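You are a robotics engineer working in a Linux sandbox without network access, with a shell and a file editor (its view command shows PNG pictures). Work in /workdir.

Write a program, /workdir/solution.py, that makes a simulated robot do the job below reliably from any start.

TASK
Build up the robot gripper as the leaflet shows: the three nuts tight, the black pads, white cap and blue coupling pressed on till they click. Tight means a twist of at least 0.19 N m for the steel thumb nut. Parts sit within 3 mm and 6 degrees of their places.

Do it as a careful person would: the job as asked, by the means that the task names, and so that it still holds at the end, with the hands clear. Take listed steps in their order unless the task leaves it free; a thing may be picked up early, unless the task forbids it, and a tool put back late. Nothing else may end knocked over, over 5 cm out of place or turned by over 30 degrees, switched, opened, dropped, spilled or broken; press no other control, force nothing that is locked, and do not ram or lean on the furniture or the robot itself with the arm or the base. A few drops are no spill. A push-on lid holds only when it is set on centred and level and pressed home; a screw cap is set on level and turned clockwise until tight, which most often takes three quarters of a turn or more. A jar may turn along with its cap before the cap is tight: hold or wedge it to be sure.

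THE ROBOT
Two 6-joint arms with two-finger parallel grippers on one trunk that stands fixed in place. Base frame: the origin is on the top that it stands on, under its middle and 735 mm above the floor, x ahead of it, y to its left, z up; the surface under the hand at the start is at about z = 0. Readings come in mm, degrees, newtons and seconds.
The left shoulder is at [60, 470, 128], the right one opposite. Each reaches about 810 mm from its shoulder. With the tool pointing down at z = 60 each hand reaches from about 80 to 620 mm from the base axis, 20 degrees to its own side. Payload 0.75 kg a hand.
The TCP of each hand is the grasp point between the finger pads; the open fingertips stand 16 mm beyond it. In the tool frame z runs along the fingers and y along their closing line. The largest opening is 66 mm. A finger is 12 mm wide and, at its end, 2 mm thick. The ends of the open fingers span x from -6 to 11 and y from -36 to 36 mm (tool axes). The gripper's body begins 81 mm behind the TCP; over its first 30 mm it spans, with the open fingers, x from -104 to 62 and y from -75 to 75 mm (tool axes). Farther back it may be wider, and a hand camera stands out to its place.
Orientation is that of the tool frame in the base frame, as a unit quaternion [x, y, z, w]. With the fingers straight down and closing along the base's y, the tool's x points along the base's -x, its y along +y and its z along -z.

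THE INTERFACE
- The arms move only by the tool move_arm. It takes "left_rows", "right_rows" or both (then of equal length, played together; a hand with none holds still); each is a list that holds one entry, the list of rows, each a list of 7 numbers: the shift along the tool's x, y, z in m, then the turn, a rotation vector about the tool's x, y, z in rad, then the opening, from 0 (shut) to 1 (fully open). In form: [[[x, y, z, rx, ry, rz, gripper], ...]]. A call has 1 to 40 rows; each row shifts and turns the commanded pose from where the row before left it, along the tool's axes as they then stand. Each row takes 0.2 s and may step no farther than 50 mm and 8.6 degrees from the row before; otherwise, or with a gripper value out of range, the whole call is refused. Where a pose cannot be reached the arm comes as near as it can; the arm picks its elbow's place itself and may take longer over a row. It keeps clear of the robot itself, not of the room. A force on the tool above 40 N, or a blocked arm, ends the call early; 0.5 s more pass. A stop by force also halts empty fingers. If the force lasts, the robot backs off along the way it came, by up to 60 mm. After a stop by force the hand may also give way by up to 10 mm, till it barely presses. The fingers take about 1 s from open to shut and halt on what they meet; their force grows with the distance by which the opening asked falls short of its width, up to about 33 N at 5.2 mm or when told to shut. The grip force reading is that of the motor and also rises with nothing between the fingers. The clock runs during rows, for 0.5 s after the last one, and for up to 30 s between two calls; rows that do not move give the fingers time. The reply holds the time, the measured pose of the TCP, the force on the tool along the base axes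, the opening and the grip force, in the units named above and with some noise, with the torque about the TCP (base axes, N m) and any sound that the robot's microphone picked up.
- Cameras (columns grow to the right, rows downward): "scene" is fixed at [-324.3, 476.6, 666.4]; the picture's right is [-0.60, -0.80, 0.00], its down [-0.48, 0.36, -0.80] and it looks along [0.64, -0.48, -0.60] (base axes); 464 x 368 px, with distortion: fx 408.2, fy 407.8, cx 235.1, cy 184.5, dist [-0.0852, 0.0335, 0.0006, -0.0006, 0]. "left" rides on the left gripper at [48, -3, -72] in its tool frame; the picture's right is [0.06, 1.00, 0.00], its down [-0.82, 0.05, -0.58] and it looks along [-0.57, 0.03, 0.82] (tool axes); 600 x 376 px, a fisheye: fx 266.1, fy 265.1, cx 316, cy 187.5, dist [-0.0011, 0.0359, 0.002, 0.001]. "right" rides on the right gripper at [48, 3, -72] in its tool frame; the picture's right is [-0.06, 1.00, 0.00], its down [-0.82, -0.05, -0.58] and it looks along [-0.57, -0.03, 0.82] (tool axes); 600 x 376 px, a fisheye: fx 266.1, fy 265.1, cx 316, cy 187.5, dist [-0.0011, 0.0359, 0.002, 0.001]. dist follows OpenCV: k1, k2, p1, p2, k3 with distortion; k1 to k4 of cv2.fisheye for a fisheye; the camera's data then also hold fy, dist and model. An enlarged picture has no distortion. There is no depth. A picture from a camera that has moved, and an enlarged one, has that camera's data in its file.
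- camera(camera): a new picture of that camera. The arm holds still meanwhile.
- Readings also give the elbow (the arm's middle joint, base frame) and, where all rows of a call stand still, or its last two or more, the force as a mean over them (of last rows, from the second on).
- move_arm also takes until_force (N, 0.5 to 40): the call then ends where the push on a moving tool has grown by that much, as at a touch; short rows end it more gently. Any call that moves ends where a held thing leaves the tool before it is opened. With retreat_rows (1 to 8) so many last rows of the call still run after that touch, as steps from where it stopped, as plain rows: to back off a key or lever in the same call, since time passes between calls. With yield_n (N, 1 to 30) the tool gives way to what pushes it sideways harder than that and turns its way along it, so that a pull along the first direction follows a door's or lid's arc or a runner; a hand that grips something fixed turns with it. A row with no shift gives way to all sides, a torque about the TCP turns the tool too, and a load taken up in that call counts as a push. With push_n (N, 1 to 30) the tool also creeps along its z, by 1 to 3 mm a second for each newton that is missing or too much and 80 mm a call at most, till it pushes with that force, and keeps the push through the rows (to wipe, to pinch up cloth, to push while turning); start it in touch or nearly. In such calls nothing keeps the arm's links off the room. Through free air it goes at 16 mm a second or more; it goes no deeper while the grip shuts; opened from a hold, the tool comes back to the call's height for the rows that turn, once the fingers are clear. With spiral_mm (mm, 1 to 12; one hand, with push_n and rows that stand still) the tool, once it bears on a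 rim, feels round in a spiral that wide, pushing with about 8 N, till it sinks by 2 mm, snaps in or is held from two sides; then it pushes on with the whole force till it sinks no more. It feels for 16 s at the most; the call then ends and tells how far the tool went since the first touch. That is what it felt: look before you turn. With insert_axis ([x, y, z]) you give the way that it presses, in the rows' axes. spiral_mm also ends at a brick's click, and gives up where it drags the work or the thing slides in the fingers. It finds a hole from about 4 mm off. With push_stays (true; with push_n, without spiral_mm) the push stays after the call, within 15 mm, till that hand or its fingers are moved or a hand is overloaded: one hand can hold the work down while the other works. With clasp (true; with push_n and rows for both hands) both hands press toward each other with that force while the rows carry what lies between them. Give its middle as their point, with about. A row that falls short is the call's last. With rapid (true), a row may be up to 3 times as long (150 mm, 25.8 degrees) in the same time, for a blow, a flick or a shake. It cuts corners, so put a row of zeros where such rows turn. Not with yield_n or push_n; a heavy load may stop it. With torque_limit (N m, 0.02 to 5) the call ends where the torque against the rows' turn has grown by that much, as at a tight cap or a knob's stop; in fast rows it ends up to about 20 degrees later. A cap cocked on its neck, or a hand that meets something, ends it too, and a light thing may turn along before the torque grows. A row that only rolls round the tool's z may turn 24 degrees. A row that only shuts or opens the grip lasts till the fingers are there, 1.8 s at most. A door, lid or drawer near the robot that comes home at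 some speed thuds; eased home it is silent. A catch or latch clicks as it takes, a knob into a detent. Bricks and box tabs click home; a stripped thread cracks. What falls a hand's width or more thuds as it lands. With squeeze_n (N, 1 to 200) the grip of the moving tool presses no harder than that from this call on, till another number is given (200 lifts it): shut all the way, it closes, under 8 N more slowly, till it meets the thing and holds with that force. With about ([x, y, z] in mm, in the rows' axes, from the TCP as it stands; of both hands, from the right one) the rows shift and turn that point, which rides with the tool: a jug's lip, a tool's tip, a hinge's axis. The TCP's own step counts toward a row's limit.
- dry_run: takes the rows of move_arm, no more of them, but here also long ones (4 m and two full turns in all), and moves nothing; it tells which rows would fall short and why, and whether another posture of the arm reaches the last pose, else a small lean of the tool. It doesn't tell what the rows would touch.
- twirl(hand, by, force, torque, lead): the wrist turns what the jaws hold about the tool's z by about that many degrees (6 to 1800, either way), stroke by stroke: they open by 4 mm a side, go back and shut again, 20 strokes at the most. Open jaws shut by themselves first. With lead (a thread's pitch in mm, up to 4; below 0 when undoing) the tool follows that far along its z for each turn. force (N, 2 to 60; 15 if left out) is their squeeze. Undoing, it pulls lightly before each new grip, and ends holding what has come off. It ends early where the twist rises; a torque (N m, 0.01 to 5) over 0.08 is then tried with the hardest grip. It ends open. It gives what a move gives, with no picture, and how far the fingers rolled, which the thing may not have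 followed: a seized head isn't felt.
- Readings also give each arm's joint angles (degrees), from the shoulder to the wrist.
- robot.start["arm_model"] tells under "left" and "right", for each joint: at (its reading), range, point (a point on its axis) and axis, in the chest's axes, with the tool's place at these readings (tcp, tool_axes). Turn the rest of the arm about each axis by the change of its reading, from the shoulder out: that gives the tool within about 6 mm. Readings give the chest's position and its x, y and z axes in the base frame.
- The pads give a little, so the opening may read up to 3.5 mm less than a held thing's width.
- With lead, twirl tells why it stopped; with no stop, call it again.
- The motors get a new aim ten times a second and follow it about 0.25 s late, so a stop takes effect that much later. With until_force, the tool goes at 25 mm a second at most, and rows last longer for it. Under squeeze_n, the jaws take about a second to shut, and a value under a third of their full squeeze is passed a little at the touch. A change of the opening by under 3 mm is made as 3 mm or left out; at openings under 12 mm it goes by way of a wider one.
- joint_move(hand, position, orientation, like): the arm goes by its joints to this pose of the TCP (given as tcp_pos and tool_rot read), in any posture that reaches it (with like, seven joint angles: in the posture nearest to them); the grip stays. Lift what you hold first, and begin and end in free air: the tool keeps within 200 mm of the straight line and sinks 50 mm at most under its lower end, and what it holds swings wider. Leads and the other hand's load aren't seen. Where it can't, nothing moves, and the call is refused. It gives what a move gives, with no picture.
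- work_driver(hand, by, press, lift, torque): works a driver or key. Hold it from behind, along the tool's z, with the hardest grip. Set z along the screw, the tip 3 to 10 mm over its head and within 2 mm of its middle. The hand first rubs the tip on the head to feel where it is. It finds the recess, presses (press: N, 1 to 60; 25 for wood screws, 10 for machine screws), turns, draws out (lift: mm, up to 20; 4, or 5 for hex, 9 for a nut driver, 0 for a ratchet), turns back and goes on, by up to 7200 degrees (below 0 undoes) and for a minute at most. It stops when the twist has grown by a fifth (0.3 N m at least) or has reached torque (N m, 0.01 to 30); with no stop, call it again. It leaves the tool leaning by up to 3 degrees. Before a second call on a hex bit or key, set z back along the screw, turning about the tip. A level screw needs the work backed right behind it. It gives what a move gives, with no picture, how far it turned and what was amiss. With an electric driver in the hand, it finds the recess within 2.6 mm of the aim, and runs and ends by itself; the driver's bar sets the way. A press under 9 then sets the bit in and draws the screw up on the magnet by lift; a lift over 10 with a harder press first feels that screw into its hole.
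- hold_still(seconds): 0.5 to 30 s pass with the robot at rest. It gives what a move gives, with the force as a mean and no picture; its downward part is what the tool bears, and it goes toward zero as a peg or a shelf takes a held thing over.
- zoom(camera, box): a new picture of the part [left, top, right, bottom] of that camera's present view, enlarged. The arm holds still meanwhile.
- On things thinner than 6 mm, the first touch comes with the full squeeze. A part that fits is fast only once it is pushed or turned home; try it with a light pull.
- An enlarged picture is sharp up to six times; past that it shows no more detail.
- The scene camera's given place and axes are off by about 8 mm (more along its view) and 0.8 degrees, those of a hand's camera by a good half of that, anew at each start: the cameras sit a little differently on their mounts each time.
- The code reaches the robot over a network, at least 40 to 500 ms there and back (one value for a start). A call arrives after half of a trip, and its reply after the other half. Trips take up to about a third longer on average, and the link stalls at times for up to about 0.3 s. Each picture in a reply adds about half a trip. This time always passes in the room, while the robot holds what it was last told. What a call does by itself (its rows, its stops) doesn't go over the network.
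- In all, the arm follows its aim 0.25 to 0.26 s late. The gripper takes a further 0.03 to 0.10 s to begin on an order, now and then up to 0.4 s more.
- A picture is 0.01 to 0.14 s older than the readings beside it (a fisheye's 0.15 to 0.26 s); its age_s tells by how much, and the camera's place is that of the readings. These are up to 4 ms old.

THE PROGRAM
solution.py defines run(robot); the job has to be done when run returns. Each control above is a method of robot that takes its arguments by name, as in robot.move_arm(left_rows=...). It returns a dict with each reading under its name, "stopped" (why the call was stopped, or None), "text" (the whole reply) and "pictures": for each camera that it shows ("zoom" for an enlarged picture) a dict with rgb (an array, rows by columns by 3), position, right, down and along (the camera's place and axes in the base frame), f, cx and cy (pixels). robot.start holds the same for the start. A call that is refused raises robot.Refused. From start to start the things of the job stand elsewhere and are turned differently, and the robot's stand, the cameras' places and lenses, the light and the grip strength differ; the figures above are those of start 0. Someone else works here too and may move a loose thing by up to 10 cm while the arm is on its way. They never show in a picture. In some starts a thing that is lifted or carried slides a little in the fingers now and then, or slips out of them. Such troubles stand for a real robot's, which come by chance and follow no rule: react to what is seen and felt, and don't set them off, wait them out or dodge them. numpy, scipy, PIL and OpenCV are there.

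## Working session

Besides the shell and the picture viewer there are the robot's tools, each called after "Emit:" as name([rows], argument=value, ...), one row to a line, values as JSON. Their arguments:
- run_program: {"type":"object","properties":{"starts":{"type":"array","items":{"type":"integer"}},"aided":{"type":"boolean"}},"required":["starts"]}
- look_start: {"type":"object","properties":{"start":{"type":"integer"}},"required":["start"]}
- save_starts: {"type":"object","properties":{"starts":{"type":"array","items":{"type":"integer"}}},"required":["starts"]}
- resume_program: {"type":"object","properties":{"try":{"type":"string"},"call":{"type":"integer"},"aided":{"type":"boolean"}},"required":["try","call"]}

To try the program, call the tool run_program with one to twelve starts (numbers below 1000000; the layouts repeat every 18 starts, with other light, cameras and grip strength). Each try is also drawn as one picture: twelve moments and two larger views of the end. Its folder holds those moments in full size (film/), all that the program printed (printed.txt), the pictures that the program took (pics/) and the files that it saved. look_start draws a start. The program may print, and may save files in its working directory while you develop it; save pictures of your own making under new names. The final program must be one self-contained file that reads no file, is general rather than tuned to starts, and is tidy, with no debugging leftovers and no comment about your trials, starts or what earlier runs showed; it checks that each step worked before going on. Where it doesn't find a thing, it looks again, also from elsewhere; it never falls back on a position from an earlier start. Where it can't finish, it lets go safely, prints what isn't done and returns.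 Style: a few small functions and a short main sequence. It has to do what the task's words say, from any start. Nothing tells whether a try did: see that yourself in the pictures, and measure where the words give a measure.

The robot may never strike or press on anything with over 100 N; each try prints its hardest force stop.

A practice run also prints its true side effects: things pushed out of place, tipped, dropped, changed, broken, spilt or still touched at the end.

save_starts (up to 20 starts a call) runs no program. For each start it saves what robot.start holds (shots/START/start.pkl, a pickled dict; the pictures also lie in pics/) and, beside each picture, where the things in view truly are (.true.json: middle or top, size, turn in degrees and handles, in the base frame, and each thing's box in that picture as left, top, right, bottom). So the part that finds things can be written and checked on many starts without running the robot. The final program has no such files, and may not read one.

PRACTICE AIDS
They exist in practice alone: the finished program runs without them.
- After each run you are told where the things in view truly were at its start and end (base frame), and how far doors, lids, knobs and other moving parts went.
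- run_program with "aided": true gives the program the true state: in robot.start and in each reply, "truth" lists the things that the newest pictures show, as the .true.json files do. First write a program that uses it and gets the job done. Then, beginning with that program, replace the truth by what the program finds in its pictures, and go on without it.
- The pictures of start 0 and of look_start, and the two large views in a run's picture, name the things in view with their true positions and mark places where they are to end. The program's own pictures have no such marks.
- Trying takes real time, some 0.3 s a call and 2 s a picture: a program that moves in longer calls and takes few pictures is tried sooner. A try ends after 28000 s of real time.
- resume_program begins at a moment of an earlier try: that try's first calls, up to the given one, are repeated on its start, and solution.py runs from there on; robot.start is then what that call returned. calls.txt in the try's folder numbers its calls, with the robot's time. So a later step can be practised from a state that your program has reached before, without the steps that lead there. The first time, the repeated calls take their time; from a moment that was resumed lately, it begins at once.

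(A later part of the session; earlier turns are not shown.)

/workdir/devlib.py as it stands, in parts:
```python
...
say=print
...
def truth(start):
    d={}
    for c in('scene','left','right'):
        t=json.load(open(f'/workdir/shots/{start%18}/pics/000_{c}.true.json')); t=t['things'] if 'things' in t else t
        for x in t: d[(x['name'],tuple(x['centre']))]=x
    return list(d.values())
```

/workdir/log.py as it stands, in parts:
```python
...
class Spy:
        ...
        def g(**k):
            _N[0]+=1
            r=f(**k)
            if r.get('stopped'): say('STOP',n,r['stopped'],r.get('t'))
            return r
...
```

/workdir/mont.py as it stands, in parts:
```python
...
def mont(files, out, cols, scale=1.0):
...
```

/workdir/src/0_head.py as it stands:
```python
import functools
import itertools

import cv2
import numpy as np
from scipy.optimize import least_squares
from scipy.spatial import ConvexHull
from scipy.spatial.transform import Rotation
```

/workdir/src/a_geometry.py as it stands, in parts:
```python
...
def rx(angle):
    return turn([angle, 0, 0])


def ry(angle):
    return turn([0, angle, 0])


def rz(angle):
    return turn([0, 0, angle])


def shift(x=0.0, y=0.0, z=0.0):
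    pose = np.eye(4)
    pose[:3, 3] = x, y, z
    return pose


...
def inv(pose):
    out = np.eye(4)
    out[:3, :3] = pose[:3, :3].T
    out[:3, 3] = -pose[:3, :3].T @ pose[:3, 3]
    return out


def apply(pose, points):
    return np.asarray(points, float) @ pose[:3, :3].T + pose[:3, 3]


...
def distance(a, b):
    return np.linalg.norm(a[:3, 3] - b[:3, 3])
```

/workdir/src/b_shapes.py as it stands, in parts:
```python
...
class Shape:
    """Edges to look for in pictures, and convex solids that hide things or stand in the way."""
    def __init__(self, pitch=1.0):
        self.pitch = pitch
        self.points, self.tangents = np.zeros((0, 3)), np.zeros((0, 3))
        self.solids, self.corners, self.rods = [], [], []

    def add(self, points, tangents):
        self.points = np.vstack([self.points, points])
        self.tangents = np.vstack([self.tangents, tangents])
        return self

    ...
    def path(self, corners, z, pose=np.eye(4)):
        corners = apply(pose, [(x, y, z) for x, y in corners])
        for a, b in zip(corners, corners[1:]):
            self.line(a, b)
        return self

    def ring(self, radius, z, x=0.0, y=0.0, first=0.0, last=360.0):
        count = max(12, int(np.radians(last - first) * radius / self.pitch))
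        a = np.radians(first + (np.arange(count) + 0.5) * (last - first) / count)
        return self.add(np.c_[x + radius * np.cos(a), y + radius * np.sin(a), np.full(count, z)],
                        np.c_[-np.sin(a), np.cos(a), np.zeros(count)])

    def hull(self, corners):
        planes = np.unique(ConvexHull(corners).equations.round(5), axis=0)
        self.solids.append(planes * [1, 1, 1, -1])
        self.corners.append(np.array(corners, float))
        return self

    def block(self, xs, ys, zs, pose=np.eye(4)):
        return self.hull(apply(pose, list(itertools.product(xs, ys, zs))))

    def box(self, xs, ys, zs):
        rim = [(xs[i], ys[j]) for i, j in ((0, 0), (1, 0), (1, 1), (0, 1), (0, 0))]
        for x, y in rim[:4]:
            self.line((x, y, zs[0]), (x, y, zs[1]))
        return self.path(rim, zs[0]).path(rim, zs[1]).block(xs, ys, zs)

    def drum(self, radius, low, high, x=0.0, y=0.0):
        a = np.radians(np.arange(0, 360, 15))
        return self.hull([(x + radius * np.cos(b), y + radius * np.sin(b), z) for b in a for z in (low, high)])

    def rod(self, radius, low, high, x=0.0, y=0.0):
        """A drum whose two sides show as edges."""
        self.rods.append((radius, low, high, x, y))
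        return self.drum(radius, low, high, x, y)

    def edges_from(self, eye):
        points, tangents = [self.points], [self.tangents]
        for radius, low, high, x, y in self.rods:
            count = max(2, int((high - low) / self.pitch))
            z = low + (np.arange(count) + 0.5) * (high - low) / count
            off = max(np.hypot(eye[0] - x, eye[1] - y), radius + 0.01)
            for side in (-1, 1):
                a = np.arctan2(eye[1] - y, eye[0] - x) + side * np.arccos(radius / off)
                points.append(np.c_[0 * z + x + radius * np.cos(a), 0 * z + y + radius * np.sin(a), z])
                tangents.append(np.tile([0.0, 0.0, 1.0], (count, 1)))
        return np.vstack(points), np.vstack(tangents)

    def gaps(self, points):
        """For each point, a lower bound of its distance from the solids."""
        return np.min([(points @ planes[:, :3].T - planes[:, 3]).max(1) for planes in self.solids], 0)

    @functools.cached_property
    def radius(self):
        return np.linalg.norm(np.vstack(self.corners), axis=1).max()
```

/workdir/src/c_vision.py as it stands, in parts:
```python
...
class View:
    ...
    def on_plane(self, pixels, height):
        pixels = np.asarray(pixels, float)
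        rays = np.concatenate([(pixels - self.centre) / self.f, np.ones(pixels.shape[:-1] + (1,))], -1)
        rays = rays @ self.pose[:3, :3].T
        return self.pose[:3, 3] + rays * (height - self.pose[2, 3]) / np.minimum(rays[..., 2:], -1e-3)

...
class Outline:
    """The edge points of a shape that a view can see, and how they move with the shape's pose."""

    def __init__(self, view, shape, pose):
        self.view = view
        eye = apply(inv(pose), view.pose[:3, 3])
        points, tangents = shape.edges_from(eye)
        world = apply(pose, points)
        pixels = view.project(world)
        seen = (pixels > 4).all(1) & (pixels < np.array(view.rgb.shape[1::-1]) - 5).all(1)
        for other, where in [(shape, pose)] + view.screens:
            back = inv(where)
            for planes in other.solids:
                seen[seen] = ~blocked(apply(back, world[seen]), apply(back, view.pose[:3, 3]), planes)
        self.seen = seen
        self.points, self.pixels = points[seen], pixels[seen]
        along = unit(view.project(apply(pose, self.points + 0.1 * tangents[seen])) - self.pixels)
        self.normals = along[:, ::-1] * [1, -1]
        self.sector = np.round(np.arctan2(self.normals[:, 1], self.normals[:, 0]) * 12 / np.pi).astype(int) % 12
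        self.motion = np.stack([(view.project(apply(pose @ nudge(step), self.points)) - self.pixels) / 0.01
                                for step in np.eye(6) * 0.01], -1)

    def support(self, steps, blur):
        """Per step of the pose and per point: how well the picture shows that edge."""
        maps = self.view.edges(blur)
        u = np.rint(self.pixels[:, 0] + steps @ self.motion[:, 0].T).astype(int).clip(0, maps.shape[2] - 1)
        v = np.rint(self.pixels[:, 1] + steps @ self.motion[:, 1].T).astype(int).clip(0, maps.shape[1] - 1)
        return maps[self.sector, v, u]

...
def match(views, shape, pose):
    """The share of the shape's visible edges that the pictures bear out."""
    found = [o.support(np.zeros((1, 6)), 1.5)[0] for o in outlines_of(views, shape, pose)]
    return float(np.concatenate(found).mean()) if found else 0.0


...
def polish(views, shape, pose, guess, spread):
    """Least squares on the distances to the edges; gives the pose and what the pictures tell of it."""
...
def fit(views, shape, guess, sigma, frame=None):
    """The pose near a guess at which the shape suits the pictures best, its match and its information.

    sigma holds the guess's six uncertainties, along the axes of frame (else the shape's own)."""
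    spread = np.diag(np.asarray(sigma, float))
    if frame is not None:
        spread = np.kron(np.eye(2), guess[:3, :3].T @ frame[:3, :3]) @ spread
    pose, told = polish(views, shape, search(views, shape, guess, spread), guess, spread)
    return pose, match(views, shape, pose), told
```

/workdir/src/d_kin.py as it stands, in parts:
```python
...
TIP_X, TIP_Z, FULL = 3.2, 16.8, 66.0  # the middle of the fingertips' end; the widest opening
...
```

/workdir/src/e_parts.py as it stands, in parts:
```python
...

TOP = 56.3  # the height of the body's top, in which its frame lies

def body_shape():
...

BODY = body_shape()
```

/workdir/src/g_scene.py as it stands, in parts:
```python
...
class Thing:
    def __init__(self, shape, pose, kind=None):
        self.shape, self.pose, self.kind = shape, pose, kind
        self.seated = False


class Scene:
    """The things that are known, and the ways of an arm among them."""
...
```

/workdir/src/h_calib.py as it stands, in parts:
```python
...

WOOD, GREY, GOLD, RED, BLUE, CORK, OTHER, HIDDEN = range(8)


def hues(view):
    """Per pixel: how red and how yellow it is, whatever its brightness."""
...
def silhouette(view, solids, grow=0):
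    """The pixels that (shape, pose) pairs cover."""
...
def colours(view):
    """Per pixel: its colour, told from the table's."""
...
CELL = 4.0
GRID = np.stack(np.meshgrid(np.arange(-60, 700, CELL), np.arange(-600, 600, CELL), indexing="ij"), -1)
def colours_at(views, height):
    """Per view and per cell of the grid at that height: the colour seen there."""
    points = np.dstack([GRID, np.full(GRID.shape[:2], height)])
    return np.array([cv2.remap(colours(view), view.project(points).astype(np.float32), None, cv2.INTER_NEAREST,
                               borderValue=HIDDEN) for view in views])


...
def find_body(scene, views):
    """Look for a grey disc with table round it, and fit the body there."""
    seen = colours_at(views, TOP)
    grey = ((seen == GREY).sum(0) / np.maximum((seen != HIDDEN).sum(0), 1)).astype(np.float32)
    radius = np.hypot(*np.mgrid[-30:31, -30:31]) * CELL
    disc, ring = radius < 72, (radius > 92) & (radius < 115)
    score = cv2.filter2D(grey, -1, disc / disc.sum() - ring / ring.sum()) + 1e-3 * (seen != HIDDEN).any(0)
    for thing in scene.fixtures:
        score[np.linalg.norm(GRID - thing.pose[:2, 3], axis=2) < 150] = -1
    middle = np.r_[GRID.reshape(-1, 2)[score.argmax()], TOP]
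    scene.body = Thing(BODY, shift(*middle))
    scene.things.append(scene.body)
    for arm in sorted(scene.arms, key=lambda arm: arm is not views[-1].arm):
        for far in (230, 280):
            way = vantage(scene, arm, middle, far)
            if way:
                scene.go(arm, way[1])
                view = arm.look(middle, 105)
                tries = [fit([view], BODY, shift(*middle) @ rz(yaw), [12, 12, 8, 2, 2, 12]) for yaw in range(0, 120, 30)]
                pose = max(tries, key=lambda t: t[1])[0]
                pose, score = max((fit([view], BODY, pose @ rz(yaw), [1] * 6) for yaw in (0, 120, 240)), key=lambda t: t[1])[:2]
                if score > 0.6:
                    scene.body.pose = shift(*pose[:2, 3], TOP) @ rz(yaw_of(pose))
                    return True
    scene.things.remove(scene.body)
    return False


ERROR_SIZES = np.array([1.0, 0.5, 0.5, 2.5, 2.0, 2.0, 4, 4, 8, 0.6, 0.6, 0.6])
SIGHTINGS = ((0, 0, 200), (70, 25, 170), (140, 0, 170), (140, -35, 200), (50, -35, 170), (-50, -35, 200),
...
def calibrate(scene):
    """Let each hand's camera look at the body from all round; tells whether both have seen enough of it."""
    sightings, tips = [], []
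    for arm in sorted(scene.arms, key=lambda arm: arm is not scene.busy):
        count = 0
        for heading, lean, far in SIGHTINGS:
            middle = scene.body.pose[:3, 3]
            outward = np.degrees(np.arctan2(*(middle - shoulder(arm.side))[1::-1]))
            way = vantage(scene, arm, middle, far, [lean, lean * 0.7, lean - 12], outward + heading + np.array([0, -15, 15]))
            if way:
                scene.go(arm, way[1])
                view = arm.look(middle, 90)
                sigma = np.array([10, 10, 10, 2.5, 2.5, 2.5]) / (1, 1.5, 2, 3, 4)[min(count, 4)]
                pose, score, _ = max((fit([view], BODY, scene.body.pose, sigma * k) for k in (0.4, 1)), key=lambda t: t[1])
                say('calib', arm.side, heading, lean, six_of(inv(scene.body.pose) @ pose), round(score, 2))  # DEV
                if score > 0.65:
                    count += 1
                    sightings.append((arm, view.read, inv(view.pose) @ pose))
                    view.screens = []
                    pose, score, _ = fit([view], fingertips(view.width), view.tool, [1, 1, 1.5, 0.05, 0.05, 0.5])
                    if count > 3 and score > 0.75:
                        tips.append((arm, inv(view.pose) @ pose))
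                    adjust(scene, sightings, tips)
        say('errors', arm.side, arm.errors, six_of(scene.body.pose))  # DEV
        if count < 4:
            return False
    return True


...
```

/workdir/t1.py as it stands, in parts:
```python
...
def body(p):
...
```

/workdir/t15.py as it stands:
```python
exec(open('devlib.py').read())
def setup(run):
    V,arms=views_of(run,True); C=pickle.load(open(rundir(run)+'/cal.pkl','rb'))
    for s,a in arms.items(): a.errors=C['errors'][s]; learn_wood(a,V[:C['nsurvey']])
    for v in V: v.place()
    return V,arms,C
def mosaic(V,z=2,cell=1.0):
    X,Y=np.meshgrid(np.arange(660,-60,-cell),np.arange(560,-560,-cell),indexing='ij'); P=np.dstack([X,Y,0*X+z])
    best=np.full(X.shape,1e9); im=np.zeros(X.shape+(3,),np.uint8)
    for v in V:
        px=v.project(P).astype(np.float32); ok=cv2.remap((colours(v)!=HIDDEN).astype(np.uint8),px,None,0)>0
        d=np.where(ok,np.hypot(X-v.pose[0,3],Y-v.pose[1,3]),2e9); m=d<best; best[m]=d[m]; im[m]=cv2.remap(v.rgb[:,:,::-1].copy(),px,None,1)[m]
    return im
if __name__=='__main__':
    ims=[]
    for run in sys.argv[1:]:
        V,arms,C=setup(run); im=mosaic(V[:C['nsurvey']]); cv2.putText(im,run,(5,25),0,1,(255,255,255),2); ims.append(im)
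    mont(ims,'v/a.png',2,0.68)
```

```bash
cd /workdir && python3 - <<'E'
s=open('src/h_calib.py').read()
s=s.replace("[1.0, 0.5, 0.5, 2.5, 2.0, 2.0, 4, 4, 8, 0.6, 0.6, 0.6]","[1.2, 0.6, 0.6, 3.0, 2.5, 3.0, 4, 4, 8, 0.6, 0.6, 0.6]")
s=s.replace("WOOD, GREY, GOLD, RED, BLUE, CORK, OTHER, HIDDEN = range(8)\n\n\n","")
s=s.replace("np.array([10, 10, 10, 2.5, 2.5, 2.5]) / (1, 1.5, 2, 3, 4)","np.array([12, 12, 12, 3.5, 3.5, 3.5]) / (1, 1.7, 2.5, 3.5, 5)")
s=s.replace("scene.body = Thing(BODY, shift(*middle))","scene.body = Thing(body_shape(), shift(*middle))").replace("[view], BODY,","[view], scene.body.shape,")
open('src/h_calib.py','w').write(s)
c=open('src/c_vision.py').read()
a=c.index("    sigma holds"); b=c.index("    pose, told = polish(views, shape, search")
c=c[:a]+'''    sigma holds the guess's six uncertainties, along and about the axes of frame (else the shape's own)."""
    local = np.eye(4) if frame is None else inv(guess) @ frame
    spread = np.kron(np.eye(2), local[:3, :3])
    spread[:3, 3:] = np.radians(np.cross(local[:3, 3], local[:3, :3], axis=0))
    spread = spread * sigma
'''+c[b:]
open('src/c_vision.py','w').write(c)
b=open('src/b_shapes.py').read()
b=b.replace('''    def edges_from''','''    def join(self, other, pose):
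        """Take in another shape that stands upright at that pose."""
        for corners in other.corners:
            self.hull(apply(pose, corners))
        self.rods += [(r, low + pose[2, 3], high + pose[2, 3], *apply(pose, [x, y, 0])[:2])
                      for r, low, high, x, y in other.rods]
        every = round(self.pitch / other.pitch)
        return self.add(apply(pose, other.points[::every]), other.tangents[::every] @ pose[:3, :3].T)

    def edges_from''')
b=b.replace('''
    @functools.cached_property
    def radius(self):
        return np.linalg.norm(np.vstack(self.corners), axis=1).max()
''','')
b=b.replace("        self.solids, self.corners, self.rods = [], [], []\n","        self.solids, self.corners, self.rods, self.radius = [], [], [], 0.0\n")
b=b.replace("        self.corners.append(np.array(corners, float))\n","        self.corners.append(np.array(corners, float))\n        self.radius = max(self.radius, np.linalg.norm(corners, axis=1).max())\n")
open('src/b_shapes.py','w').write(b)
e=open('src/e_parts.py').read()
e=e[:e.index("BODY = body_shape()")]
e=e.replace("TOP = 56.3","WOOD, GREY, GOLD, RED, BLUE, CORK, OTHER, HIDDEN = range(8)\nTOP = 56.3")
e+='''def star_shape():
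    shape = Shape().drum(11, 0, 8).ring(5.35, 8).ring(5.35, 0)
    for angle in (0, 120, 240):
        for z in (0, 8):
            shape.path([(9.8, 4.9), (40.5, 4.9), (40.5, -4.9), (9.8, -4.9)], z, rz(angle))
            shape.ring(11, z, first=angle + 27, last=angle + 93)
        shape.block((0, 40.5), (-4.9, 4.9), (0, 8), rz(angle))
    return shape


def cork_shape():
    shape = Shape(2.0).box((-45.8, 45.8), (-69.8, 69.8), (0, 15))
    for y in (-48, 0, 48):
        shape.ring(5.5, 15, -26, y).ring(4, 15, 26, y)
    return shape


Grasp = collections.namedtuple("Grasp", "tool width cost")  # tool: the TCP's pose in the part's frame
PINCH = shift(TIP_X, 0, TIP_Z - 4)  # the point between the fingertips, in the tool's frame
ACROSS, ALONG, ENDS = np.eye(4), rz(90), rx(90)  # the fingers close along a part's y, x or z
LEANS = sorted({0, 8, 16, 24, 31, 38, 45, 52, 60, 75} | {90, 105, 120, 135, 150, 165, 180})


class Kind:
    """A sort of part. Its frame lies in the middle of its underside as it is built in."""

    def __init__(self, name, colour, shape, holds, rests, period=360, flips=False, shade=(0.0, 9.0), fill=0.7,
                 squeeze=200):
        """holds: (point, closing line, width, cost); rests: the ways it can lie; period: of its turning symmetry;
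        shade: its brightness over the table's; fill: the least share of it that shows its colour."""
        self.name, self.colour, self.shape, self.shade, self.fill = name, colour, shape, shade, fill
        self.period, self.squeeze = period, squeeze
        self.points = np.vstack(shape.corners)
        self.middle = shift(z=self.points[:, 2].max() / 2)
        self.rests = [self.laid(rest) for rest in rests]
        self.turns = [rz(angle) for angle in range(0, 360, period)]
        self.alike = self.turns + [self.middle @ rx(180) @ inv(self.middle) @ t for t in self.turns if flips]
        self.grasps = [Grasp(shift(*point) @ line @ ry(180 + lean) @ rz(half) @ shift(z=-back) @ inv(PINCH), width,
                             cost + 9 * back)
                       for point, line, width, cost in holds for lean in LEANS + [-a for a in LEANS[1:-1]]
                       for half in ((0,) if period < 120 and line is ACROSS else (0, 180)) for back in (0, 1.5, 3)]

    def laid(self, rest):
        """Its pose when it lies on the table that way, with its middle over the origin."""
        pose = rest @ inv(self.middle)
        return shift(z=-apply(pose, self.points)[:, 2].min()) @ pose


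UP, LYING, OVER = np.eye(4), ry(90), rx(180)
JAW = Kind("base jaw", GREY,
           Shape().box((-23.9, 23.9), (-11.9, 11.9), (0, 20)).ring(6.1, 20, -10).ring(6.1, 0, -10)
           .rod(2.85, 20, 47.3, 13).ring(2.4, 48, 13),
           [((0, 0, 17), ACROSS, 24, 0), ((0, 0, 10), ACROSS, 24, 3), ((-14, 0, 12), ACROSS, 24, 20),
            ((14, 0, 12), ACROSS, 24, 20), ((0, 0, 10), ALONG, 48, 25)],
           [UP, rx(90), rx(-90), ry(90), ry(-90)], fill=0.3)
DOWEL = Kind("brass dowel", GOLD,
             Shape(0.7).rod(5, 1, 20).ring(4, 21).ring(5, 20).ring(5, 1).ring(4, 0).drum(4, 0, 21),
             [((0, 0, 16.5), ACROSS, 10, 0), ((0, 0, 10.5), ACROSS, 10, 3), ((0, 0, 10.5), ENDS, 21, 30)],
             [UP, LYING], 15, True, fill=0.45)
FINGER = Kind("red finger", RED,
              Shape().box((-30.9, 30.9), (-10.9, 10.9), (0, 12)).ring(4.5, 12, 19).ring(6.2, 12, -4).ring(4.5, 0, 19)
              .ring(6.2, 0, -4).ring(8, 15, -21).ring(5.1, 15, -21).drum(8, 12, 15, -21),
              [((0, 0, 6), ACROSS, 22, 0), ((-16, 0, 6), ACROSS, 22, 20), ((16, 0, 6), ACROSS, 22, 20),
               ((0, 0, 6), ALONG, 62, 45)],
              [UP, rx(90), rx(-90), OVER @ ry(-2.9)], fill=0.55)
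NUT = Kind("thumb nut", GREY,
           Shape().rod(12.8, 1, 14).ring(12, 15).ring(4.15, 15).ring(12, 0).ring(4.15, 0).drum(12, 0, 15),
           [((-2.7, 0, 7), ACROSS, 26, 0), ((0, 0, 7.5), ENDS, 15, 30)], [UP, LYING], 15, True, fill=0.3)
SPRING = Kind("spring", GREY,
              Shape(0.7).rod(7.4, 0, 25.4).ring(7.4, 25.4).ring(6, 25.4).ring(7.4, 0.6),
              [((0, 0, 20), ACROSS, 15, 0), ((0, 0, 13), ACROSS, 15, 5)], [UP, LYING], 15, True, fill=0.15)
STAR = Kind("yellow star", GOLD, star_shape(), [((22, 0, 5), ACROSS, 10, 0), ((32, 0, 5), ACROSS, 10, 20)],
            [UP], 120, True)
COUPLING = Kind("blue coupling", BLUE,
                Shape(0.7).rod(7.9, 0, 21).ring(7.9, 0).ring(7.9, 21).rod(5.5, 22, 26).ring(5.5, 26).ring(2, 26),
                [((0, 0, 15), ACROSS, 16, 0), ((0, 0, 10), ACROSS, 16, 10), ((0, 0, 13), ENDS, 26, 30)],
                [LYING, UP, OVER], 15, fill=0.3)
CAP = Kind("white cap", GREY, Shape(0.7).rod(8.5, 0, 12.5).ring(8.5, 0).ring(8.5, 12.5).ring(7, 14).drum(7, 0, 14),
           [((0, 0, 7), ACROSS, 17, 0), ((0, 0, 7), ENDS, 14, 30)], [UP, LYING, OVER], 15, shade=(0.7, 9))
PAD = Kind("black pad", GREY,
           Shape(0.7).rod(4, 1, 10).ring(3, 0).rod(8.2, 10, 36).ring(8.2, 10).ring(6.5, 39).drum(6.5, 36, 39),
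           [((0, 0, 28), ACROSS, 16.5, 0), ((0, 0, 21), ACROSS, 16.5, 10), ((0, 0, 19.5), ENDS, 39, 30)],
           [LYING, OVER], 15, shade=(0, 0.55))
KINDS = (JAW, DOWEL, FINGER, NUT, SPRING, STAR, COUPLING, CAP, PAD)


'''
open('src/e_parts.py','w').write(e)
h=open('src/0_head.py').read().replace("import functools","import collections\nimport functools")
open('src/0_head.py','w').write(h)
E
cat > src/i_find.py <<'E'
# ---------------------------------------------------------------- finding the parts

def patches(mask):
    count, labels = cv2.connectedComponents(mask.astype(np.uint8))
    return [labels == k for k in range(1, count)]


def mark_scenery(scene, views):
    """Note the big things that are in the way: cork boards and leaflets."""
    seen = colours_at(views, 15)
    share = np.isin(seen, (CORK, GOLD, RED, BLUE)).sum(0) / np.maximum((seen != HIDDEN).sum(0), 1)
    for patch in patches(cv2.morphologyEx(np.uint8(share > 0.3), cv2.MORPH_OPEN, np.ones((3, 3)))):
        if (patch & (seen == CORK).any(0)).sum() * CELL ** 2 > 3000:
            middle, size, angle = cv2.minAreaRect(GRID[patch].astype(np.float32))
            pose = shift(*middle) @ rz(angle + 90 * (size[0] > size[1]))
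            best = max(views, key=lambda view: -np.linalg.norm(view.pose[:2, 3] - middle))
            found, score, _ = max((fit([best], cork_shape(), pose @ rz(half), [7, 7, 1, 0.3, 0.3, 4]) for half in (0, 180)),
                                  key=lambda t: t[1])
            rough = Shape().block(np.array([-1, 1]) * (min(size) / 2 + 12), np.array([-1, 1]) * (max(size) / 2 + 12), (0, 50))
            scene.things.append(Thing(cork_shape(), found) if score > 0.55 else Thing(rough, pose))
    seen = colours_at(views, 0)
    solid = (seen == GREY).any(0) & ((seen == WOOD).sum(0) <= (seen == GREY).sum(0) / 4)
    solid = cv2.morphologyEx(np.uint8(solid), cv2.MORPH_CLOSE, np.ones((2, 2)))
    solid[GRID[..., 0] < scene.body.pose[0, 3] + 130] = 0
    for patch in patches(cv2.morphologyEx(solid, cv2.MORPH_OPEN, np.ones((9, 9)))):
        columns = patch.any(0)
        xs, ys = GRID[patch.argmax(0), 0, 0][columns], GRID[0, columns, 1]
        front = xs < np.percentile(xs, 30) + 20
        if front.sum() > 12:
            slope, x = np.polyfit(ys[front], xs[front], 1)
            low, high = ys[front].min() - 6, ys[front].max() + 6
            corners = [(x + slope * y + back, y, z) for y in (low, high) for back, z in ((-5, 0), (110, 280), (220, 280), (220, 0))]
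            scene.things.append(Thing(Shape().hull(corners), np.eye(4)))


def likeness(view, kind, pose, patch):
    """How well a part at that pose accounts for the edges, the colour and the shade of a patch."""
    inside = silhouette(view, [(kind.shape, pose)]) & ~silhouette(view, view.screens)
    if inside.sum() < 30 or (colours(view)[inside] == kind.colour).mean() < kind.fill:
        return 0.0
    around = cv2.dilate(np.uint8(inside), np.ones((41, 41))) > 0
    table = around & (colours(view) == WOOD)
    shade = np.exp(np.median(view.tone[inside]) - np.median(view.tone[table])) if table.any() else kind.shade[0]
    covered = (cv2.dilate(np.uint8(inside), np.ones((7, 7)))[patch] > 0).mean()
    return match([view], kind.shape, pose) * (0.4 + 0.6 * covered) * (1 if kind.shade[0] <= shade <= kind.shade[1] else 0.6)


def on_table(kind, pose):
    """A frame under the part's middle, along the table."""
    return shift(*(pose @ kind.middle)[:2, 3])


def identify(view, patch):
    """The kind and pose of the part that a patch of colour shows, and how sure that is."""
    depth = cv2.distanceTransform(np.uint8(cv2.morphologyEx(np.uint8(patch), cv2.MORPH_CLOSE, np.ones((15, 15)))), cv2.DIST_L2, 3)
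    seeds = [np.argwhere(patch).mean(0)[::-1], np.argwhere(depth > 0.9 * depth.max())[0, ::-1]]
    steps = np.array([(x, y, 0) for x in range(-6, 7, 2) for y in range(-6, 7, 2)], float)
    shown = np.bincount(colours(view)[patch], minlength=8) / patch.sum()
    guesses = []
    for kind in (kind for kind in KINDS if shown[kind.colour] > 0.2):
        for order, rest in enumerate(kind.rests):
            round_ = kind.period < 120 and abs(rest[2, 2]) > 0.9
            height = apply(rest, kind.points)[:, 2].max()
            spots = [view.on_plane(seed, min(height, 20) * 0.7)[:2] for seed in seeds]
            tries = []
            for spot in spots[:1 + (np.linalg.norm(spots[0] - spots[1]) > 8)]:
                for yaw in range(0, 1 if round_ else max(kind.period, 120) if kind is STAR else 360, 15):
                    pose = shift(*spot) @ rz(yaw) @ rest
                    outline = Outline(view, kind.shape, pose)
                    if len(outline.points) > 20:
                        score = outline.support(np.c_[steps @ pose[:3, :3], 0 * steps], 3).mean(1)
                        tries.append((score.max(), shift(*steps[score.argmax()]) @ pose))
            guesses += [(likeness(view, kind, pose, patch) ** 0.3 * score, kind, pose, order)
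                        for score, pose in sorted(tries, key=lambda t: -t[0])[:3]]
    best = 0.0, None, None
    for score, kind, pose, order in sorted(guesses, key=lambda g: -g[0])[:7]:
        if score > 0:
            pose = fit([view], kind.shape, pose, [1.5, 1.5, 1.5, 0.4, 0.4, 5], on_table(kind, pose))[0]
            best = max(best, (likeness(view, kind, pose, patch) - 0.03 * (order > 0), kind, pose), key=lambda t: t[0])
    return best


def in_sight(view, thing):
    """The share of a thing's edges that nothing hides in a view."""
    screens, view.screens = view.screens, []
    whole = Outline(view, thing.shape, thing.pose, framed=False).seen.sum()
    view.screens = screens
    return Outline(view, thing.shape, thing.pose).seen.sum() / max(whole, 1)


def take_in(scene, view):
    """Bring the list of loose things up to date with a view."""
    fixed = [(thing.shape, thing.pose) for thing in scene.fixtures + scene.things if not thing.loose]
    view.screens = view.screens[:1] + fixed
    hidden = silhouette(view, view.screens, 3)
    hidden[:3], hidden[-3:], hidden[:, :3], hidden[:, -3:] = True, True, True, True
    coloured = ~np.isin(colours(view), (WOOD, CORK, HIDDEN)) & ~hidden
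    for thing in [thing for thing in scene.things if thing.loose]:
        covered = silhouette(view, [(thing.shape, thing.pose)])
        far = distance(view.pose, thing.pose)
        if covered.any() and not (covered & hidden).any() and far < max(0.8 * thing.seen_from, 230):
            scene.things.remove(thing)
    for _ in range(2):
        known = silhouette(view, [(t.shape, t.pose) for t in scene.things if t.loose], round(3 * view.f / view.pose[2, 3]))
        for patch in patches(cv2.morphologyEx(np.uint8(coloured & ~known), cv2.MORPH_CLOSE, np.ones((5, 5)))):
            outline = view.on_plane(np.argwhere(patch)[:, ::-1], 10)
            area = patch.sum() * (np.linalg.norm(outline[0] - view.pose[:3, 3]) / view.f) ** 2
            if not 25 < area < 5000:
                continue
            score, kind, pose = identify(view, patch)
            thing = kind and Thing(kind.shape, pose, kind)
            say('   patch', view.n, outline.mean(0)[:2].round(), round(area), kind and kind.name, round(score, 2), kind and round(in_sight(view, thing), 2))  # DEV
            if score > 0.45 and in_sight(view, thing) > 0.7:
                thing.seen_from, thing.score = distance(view.pose, pose), score
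                scene.things.append(thing)
            else:
                coloured &= ~patch


E
python3 - <<'E'
s=open('/workdir/src/g_scene.py').read()
s=s.replace("        self.seated = False\n","        self.loose, self.seen_from = kind is not None, 0.0\n")
open('/workdir/src/g_scene.py','w').write(s)
c=open('/workdir/src/c_vision.py').read()
c=c.replace("def __init__(self, view, shape, pose):","def __init__(self, view, shape, pose, framed=True):")
c=c.replace("seen = (pixels > 4).all(1) & (pixels < np.array(view.rgb.shape[1::-1]) - 5).all(1)","seen = (pixels > 4).all(1) & (pixels < np.array(view.rgb.shape[1::-1]) - 5).all(1) | (not framed)")
open('/workdir/src/c_vision.py','w').write(c)
E
cat > t19.py <<'E'
exec(open('t15.py').read().split("if __name__")[0])
NAMES={'base jaw':JAW,'brass dowel':DOWEL,'gripper finger':FINGER,'ejector spring':SPRING,'ejector star':STAR,'steel thumb nut':NUT,'grip pad':PAD}
if len(sys.argv)>2 or 'q' in os.environ: say=lambda *a:0
ims=[]
for run in sys.argv[1:]:
    V,arms,C=setup(run); V=V[:C['nsurvey']]; t=time.time()
    scene=Scene(list(arms.values())); scene.body=Thing(body_shape(),C['body']); scene.things.append(scene.body)
    mark_scenery(scene,V)
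    for v in V: take_in(scene,v)
    im=mosaic(V); P=lambda p:(int(560-p[1]),int(660-p[0]))
    for th in scene.things+scene.fixtures:
        for c in th.shape.corners:
            c=apply(th.pose,c); c=c[c[:,2]<70]
            if len(c): cv2.polylines(im,[cv2.convexHull(np.array([P(p) for p in c]))],True,(0,255,0))
        if th.kind: cv2.putText(im,f'{th.kind.name.split()[-1]} {th.score:.2f}',P(th.pose[:,3]+[20,20,0,0]),0,0.55,(255,255,255),1,cv2.LINE_AA)
    ims.append(im); err=[]
    for x in truth(int(run.split('start')[1])):
        d=[((th.pose@th.kind.middle)[:3,3]-x['centre']) for th in scene.things if th.kind is NAMES[x['name']]]
        d=min(d,key=np.linalg.norm) if d else np.array([99,99,99])
        if np.linalg.norm(d)>12: print('  MISSED',x['name'],x['centre'])
        else: err.append(d)
    print(run,round(time.time()-t),'s',[sum(th.kind is k for th in scene.things) for k in KINDS],'err',np.abs(err).max(0),'min score',min(th.score for th in scene.things if th.kind))
mont(ims,'v/a.png',min(2,len(ims)),0.68 if len(ims)>1 else 1.2)
E
time python3 t19.py 013_start11
```

```text
   patch 3 [160. 533.] 56 None 0.0 None
   patch 3 [243. 633.] 4653 base jaw 0.39 0.91
   patch 3 [347. 517.] 691 brass dowel 0.4 1.0
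   patch 3 [349. 436.] 661 brass dowel 0.48 1.0
   patch 3 [397. 562.] 98 None 0.0 None
   patch 3 [403. 516.] 459 None 0.0 None
   patch 3 [404. 460.] 436 None 0.0 None
   patch 3 [405. 404.] 453 None 0.0 None
   patch 3 [350. 436.] 379 brass dowel 0.32 1.0
   patch 5 [404. 569.] 663 None 0.0 None
   patch 5 [405. 514.] 536 None 0.0 None
   patch 5 [405. 459.] 460 None 0.0 None
   patch 5 [347. 515.] 775 thumb nut 0.87 1.0
   patch 5 [406. 403.] 432 None 0.0 None
   patch 5 [350. 430.] 270 brass dowel 0.33 1.0
   patch 7 [430. 195.] 1530 red finger 0.85 1.0
   patch 7 [404. 456.] 662 None 0.0 None
   patch 7 [404. 401.] 561 None 0.0 None
   patch 7 [308. 351.] 38 spring 0.22 0.77
   patch 7 [336. 186.] 637 red finger 0.87 0.44
   patch 9 [189. 314.] 2572 red finger 0.88 1.0
   patch 9 [346. 432.] 480 brass dowel 0.24 1.0
   patch 9 [400. 452.] 390 None 0.0 None
   patch 9 [403. 402.] 576 None 0.0 None
   patch 9 [268. 140.] 296 base jaw 0.67 0.3
   patch 9 [329. 184.] 1356 red finger 0.85 0.91
   patch 11 [  6. 357.] 839 base jaw 0.34 0.12
   patch 11 [110. 215.] 1417 base jaw 0.78 1.0
   patch 11 [142. 112.] 593 base jaw 0.76 0.48
   patch 13 [136.  27.] 2910 yellow star 0.91 0.99
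   patch 13 [164.  48.] 373 brass dowel 0.6 1.0
   patch 13 [146. 111.] 1488 base jaw 0.76 1.0
   patch 13 [267.  70.] 274 brass dowel 0.75 1.0
   patch 13 [270. 126.] 851 base jaw 0.75 0.86
   patch 15 [349.  24.] 87 base jaw 0.62 0.43
   patch 15 [144. 231.] 45 spring 0.21 0.42
   patch 17 [414.  -4.] 917 black pad 0.77 1.0
   patch 20 [ 220. -361.] 866 black pad 0.75 1.0
   patch 20 [ 377. -620.] 730 base jaw 0.43 0.32
   patch 20 [ 455. -408.] 445 thumb nut 0.83 1.0
   patch 24 [ 529. -142.] 1872 base jaw 0.62 0.24
   patch 24 [ 460. -203.] 204 spring 0.81 1.0
   patch 24 [ 354. -234.] 570 blue coupling 0.64 1.0
   patch 26 [ 184. -114.] 305 spring 0.54 0.37
   patch 26 [ 262. -125.] 895 spring 0.63 1.0
   patch 26 [ 250. -111.] 69 thumb nut 0.57 0.77
   patch 28 [ -68. -233.] 1468 base jaw 0.5 0.27
   patch 28 [  97. -175.] 327 white cap 0.88 1.0
   patch 28 [ 186. -107.] 406 thumb nut 0.88 0.82
   patch 30 [-64. -39.] 26 base jaw 0.52 0.08
   patch 30 [-38. -43.] 47 thumb nut 0.58 0.31
   patch 30 [ 70. -64.] 144 brass dowel 0.8 1.0
   patch 32 [365.  19.] 33 spring 0.66 0.22
   patch 32 [365.  -7.] 48 spring 0.6 0.41
   patch 32 [345. -93.] 636 thumb nut 0.87 1.0
   patch 34 [353.  26.] 62 None 0.0 None
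  MISSED ejector star [152.0, 27.0, 4.0]
  MISSED grip pad [268.0, -127.0, 8.0]
013_start11 75 s [3, 4, 3, 5, 2, 1, 1, 1, 2] err [10.32  6.56  1.29] min score 0.4835081930401959
real	1m19.947s
user	1m26.507s
sys	0m1.861s
```

View /workdir/v/a.png

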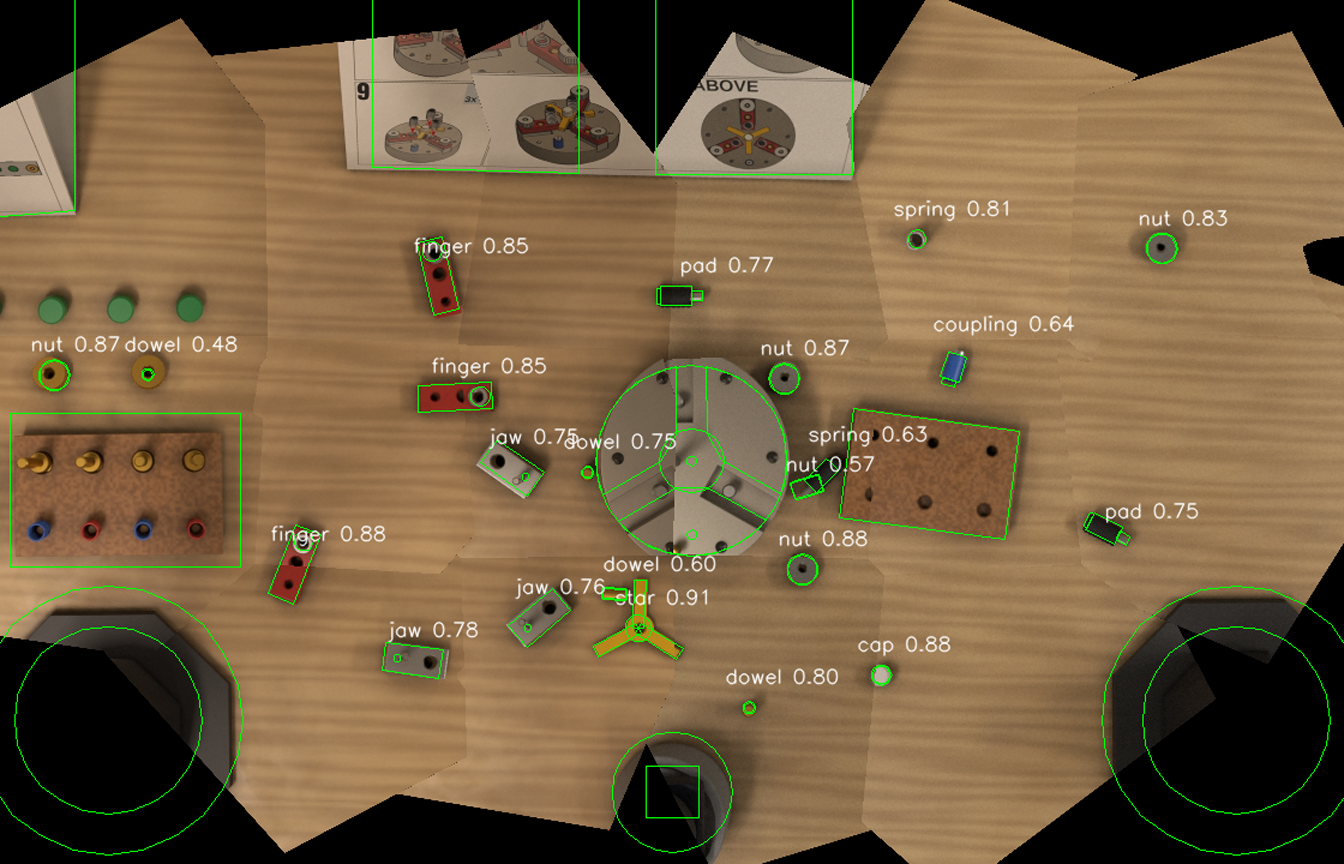

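```bash
cd /workdir && ls -la && ls src && wc -l src/*.py && cat build.py log.py x1.py
```

```text
total 652
drwxr-xr-x  8 agent agent   4096 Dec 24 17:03 .
drwxr-xr-x 22 root  root    4096 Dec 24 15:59 ..
-rw-r--r--  1 agent agent   2788 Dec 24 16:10 ba0.py
-rw-r--r--  1 agent agent    322 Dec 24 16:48 build.py
-rw-r--r--  1 agent agent 275816 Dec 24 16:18 cal1.pkl
-rw-r--r--  1 agent agent 106984 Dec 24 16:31 cal2.pkl
-rw-r--r--  1 agent agent   8404 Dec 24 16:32 cal3.pkl
-rw-r--r--  1 agent agent  80070 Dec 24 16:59 cal4.pkl
-rw-r--r--  1 agent agent   3188 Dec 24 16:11 dev0.py
-rw-r--r--  1 agent agent   1506 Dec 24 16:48 devlib.py
-rw-r--r--  1 agent agent   3423 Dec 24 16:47 devlib_old.py
-rw-r--r--  1 agent agent   1294 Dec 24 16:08 kin.py
-rw-r--r--  1 agent agent    853 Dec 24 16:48 log.py
-rw-r--r--  1 agent agent    620 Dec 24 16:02 mont.py
drwxr-xr-x  2 agent agent   4096 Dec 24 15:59 pics
drwxr-xr-x 24 agent agent   4096 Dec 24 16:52 runs
drwxr-xr-x 20 agent agent   4096 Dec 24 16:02 shots
-rw-r--r--  1 agent agent  36571 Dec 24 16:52 solution.py
drwxr-xr-x  2 agent agent   4096 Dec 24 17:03 src
drwxr-xr-x  3 agent agent   4096 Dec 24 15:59 start0
-rw-r--r--  1 agent agent   1210 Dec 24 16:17 t1.py
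-rw-r--r--  1 agent agent    978 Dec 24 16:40 t10.py
-rw-r--r--  1 agent agent   2112 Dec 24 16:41 t11.py
-rw-r--r--  1 agent agent    607 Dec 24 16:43 t12.py
-rw-r--r--  1 agent agent    296 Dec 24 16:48 t13.py
-rw-r--r--  1 agent agent    462 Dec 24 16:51 t14.py
-rw-r--r--  1 agent agent    962 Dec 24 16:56 t15.py
-rw-r--r--  1 agent agent   1503 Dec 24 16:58 t16.py
-rw-r--r--  1 agent agent    693 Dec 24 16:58 t17.py
-rw-r--r--  1 agent agent   1633 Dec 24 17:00 t18.py
-rw-r--r--  1 agent agent   1550 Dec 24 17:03 t19.py
-rw-r--r--  1 agent agent   1217 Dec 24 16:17 t2.py
-rw-r--r--  1 agent agent   2547 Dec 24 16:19 t3.py
-rw-r--r--  1 agent agent   1142 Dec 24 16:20 t4.py
-rw-r--r--  1 agent agent    987 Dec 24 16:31 t5.py
-rw-r--r--  1 agent agent   2655 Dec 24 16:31 t6.py
-rw-r--r--  1 agent agent   1172 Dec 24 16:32 t7.py
-rw-r--r--  1 agent agent   3292 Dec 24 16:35 t8.py
-rw-r--r--  1 agent agent   1147 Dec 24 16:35 t9.py
drwxr-xr-x  2 agent agent   4096 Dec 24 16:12 v
-rw-r--r--  1 agent agent    377 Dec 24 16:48 x1.py
0_head.py
a_geometry.py
b_shapes.py
c_vision.py
d_kin.py
e_parts.py
f_arm.py
g_scene.py
h_calib.py
i_find.py
   11 src/0_head.py
   70 src/a_geometry.py
   84 src/b_shapes.py
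  182 src/c_vision.py
  109 src/d_kin.py
  107 src/e_parts.py
   72 src/f_arm.py
   91 src/g_scene.py
  148 src/h_calib.py
  119 src/i_find.py
  993 total
import sys,glob
# usage: build.py [dev tail file]
parts=sorted(glob.glob('/workdir/src/*.py'))
s=''.join(open(p).read() for p in parts).rstrip()+'\n'
if len(sys.argv)==1: s=''.join(l for l in s.splitlines(True) if '# DEV' not in l)
for t in sys.argv[1:]: s+='\n\n'+open(t).read()
open('/workdir/solution.py','w').write(s)
# ---- development only
import pickle as _pk, time as _time
np.set_printoptions(precision=2, suppress=True, linewidth=220)
_LOG=open('log.txt','w',buffering=1); _SHOTS=[]; _N=[0]
def say(*a): print(f'[{_N[0]}]',*a,file=_LOG)
class Spy:
    def __init__(s,r): s._r=r; s.start=r.start; s.Refused=r.Refused
    def __getattr__(s,n):
        f=getattr(s._r,n)
        def g(**k):
            _N[0]+=1
            r=f(**k)
            if r.get('stopped'): say('STOP',n,r['stopped'],r.get('t'))
            return r
        return g
_init=View.__init__
def _spy_init(self,picture,arm):
    _init(self,picture,arm); self.n=_N[0]
    _SHOTS.append(dict({k:v for k,v in picture.items() if k!='rgb'},n=_N[0],side=arm.side,width=arm.width,errors=arm.errors.copy(),wood=getattr(arm,'wood',None)))
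    _pk.dump(_SHOTS,open('shots.pkl','wb'))
View.__init__=_spy_init
def run(robot):
    robot=Spy(robot); scene=Scene([Arm(robot,s) for s in SIGN])
    views=survey(scene)
    for a in scene.arms: learn_wood(a,views)
    say('body',find_body(scene,views),six_of(scene.body.pose))
    say('calibrated',calibrate(scene))
    _pk.dump(dict(body=scene.body.pose,errors={a.side:a.errors for a in scene.arms},nsurvey=len(views)),open('cal.pkl','wb'))
```

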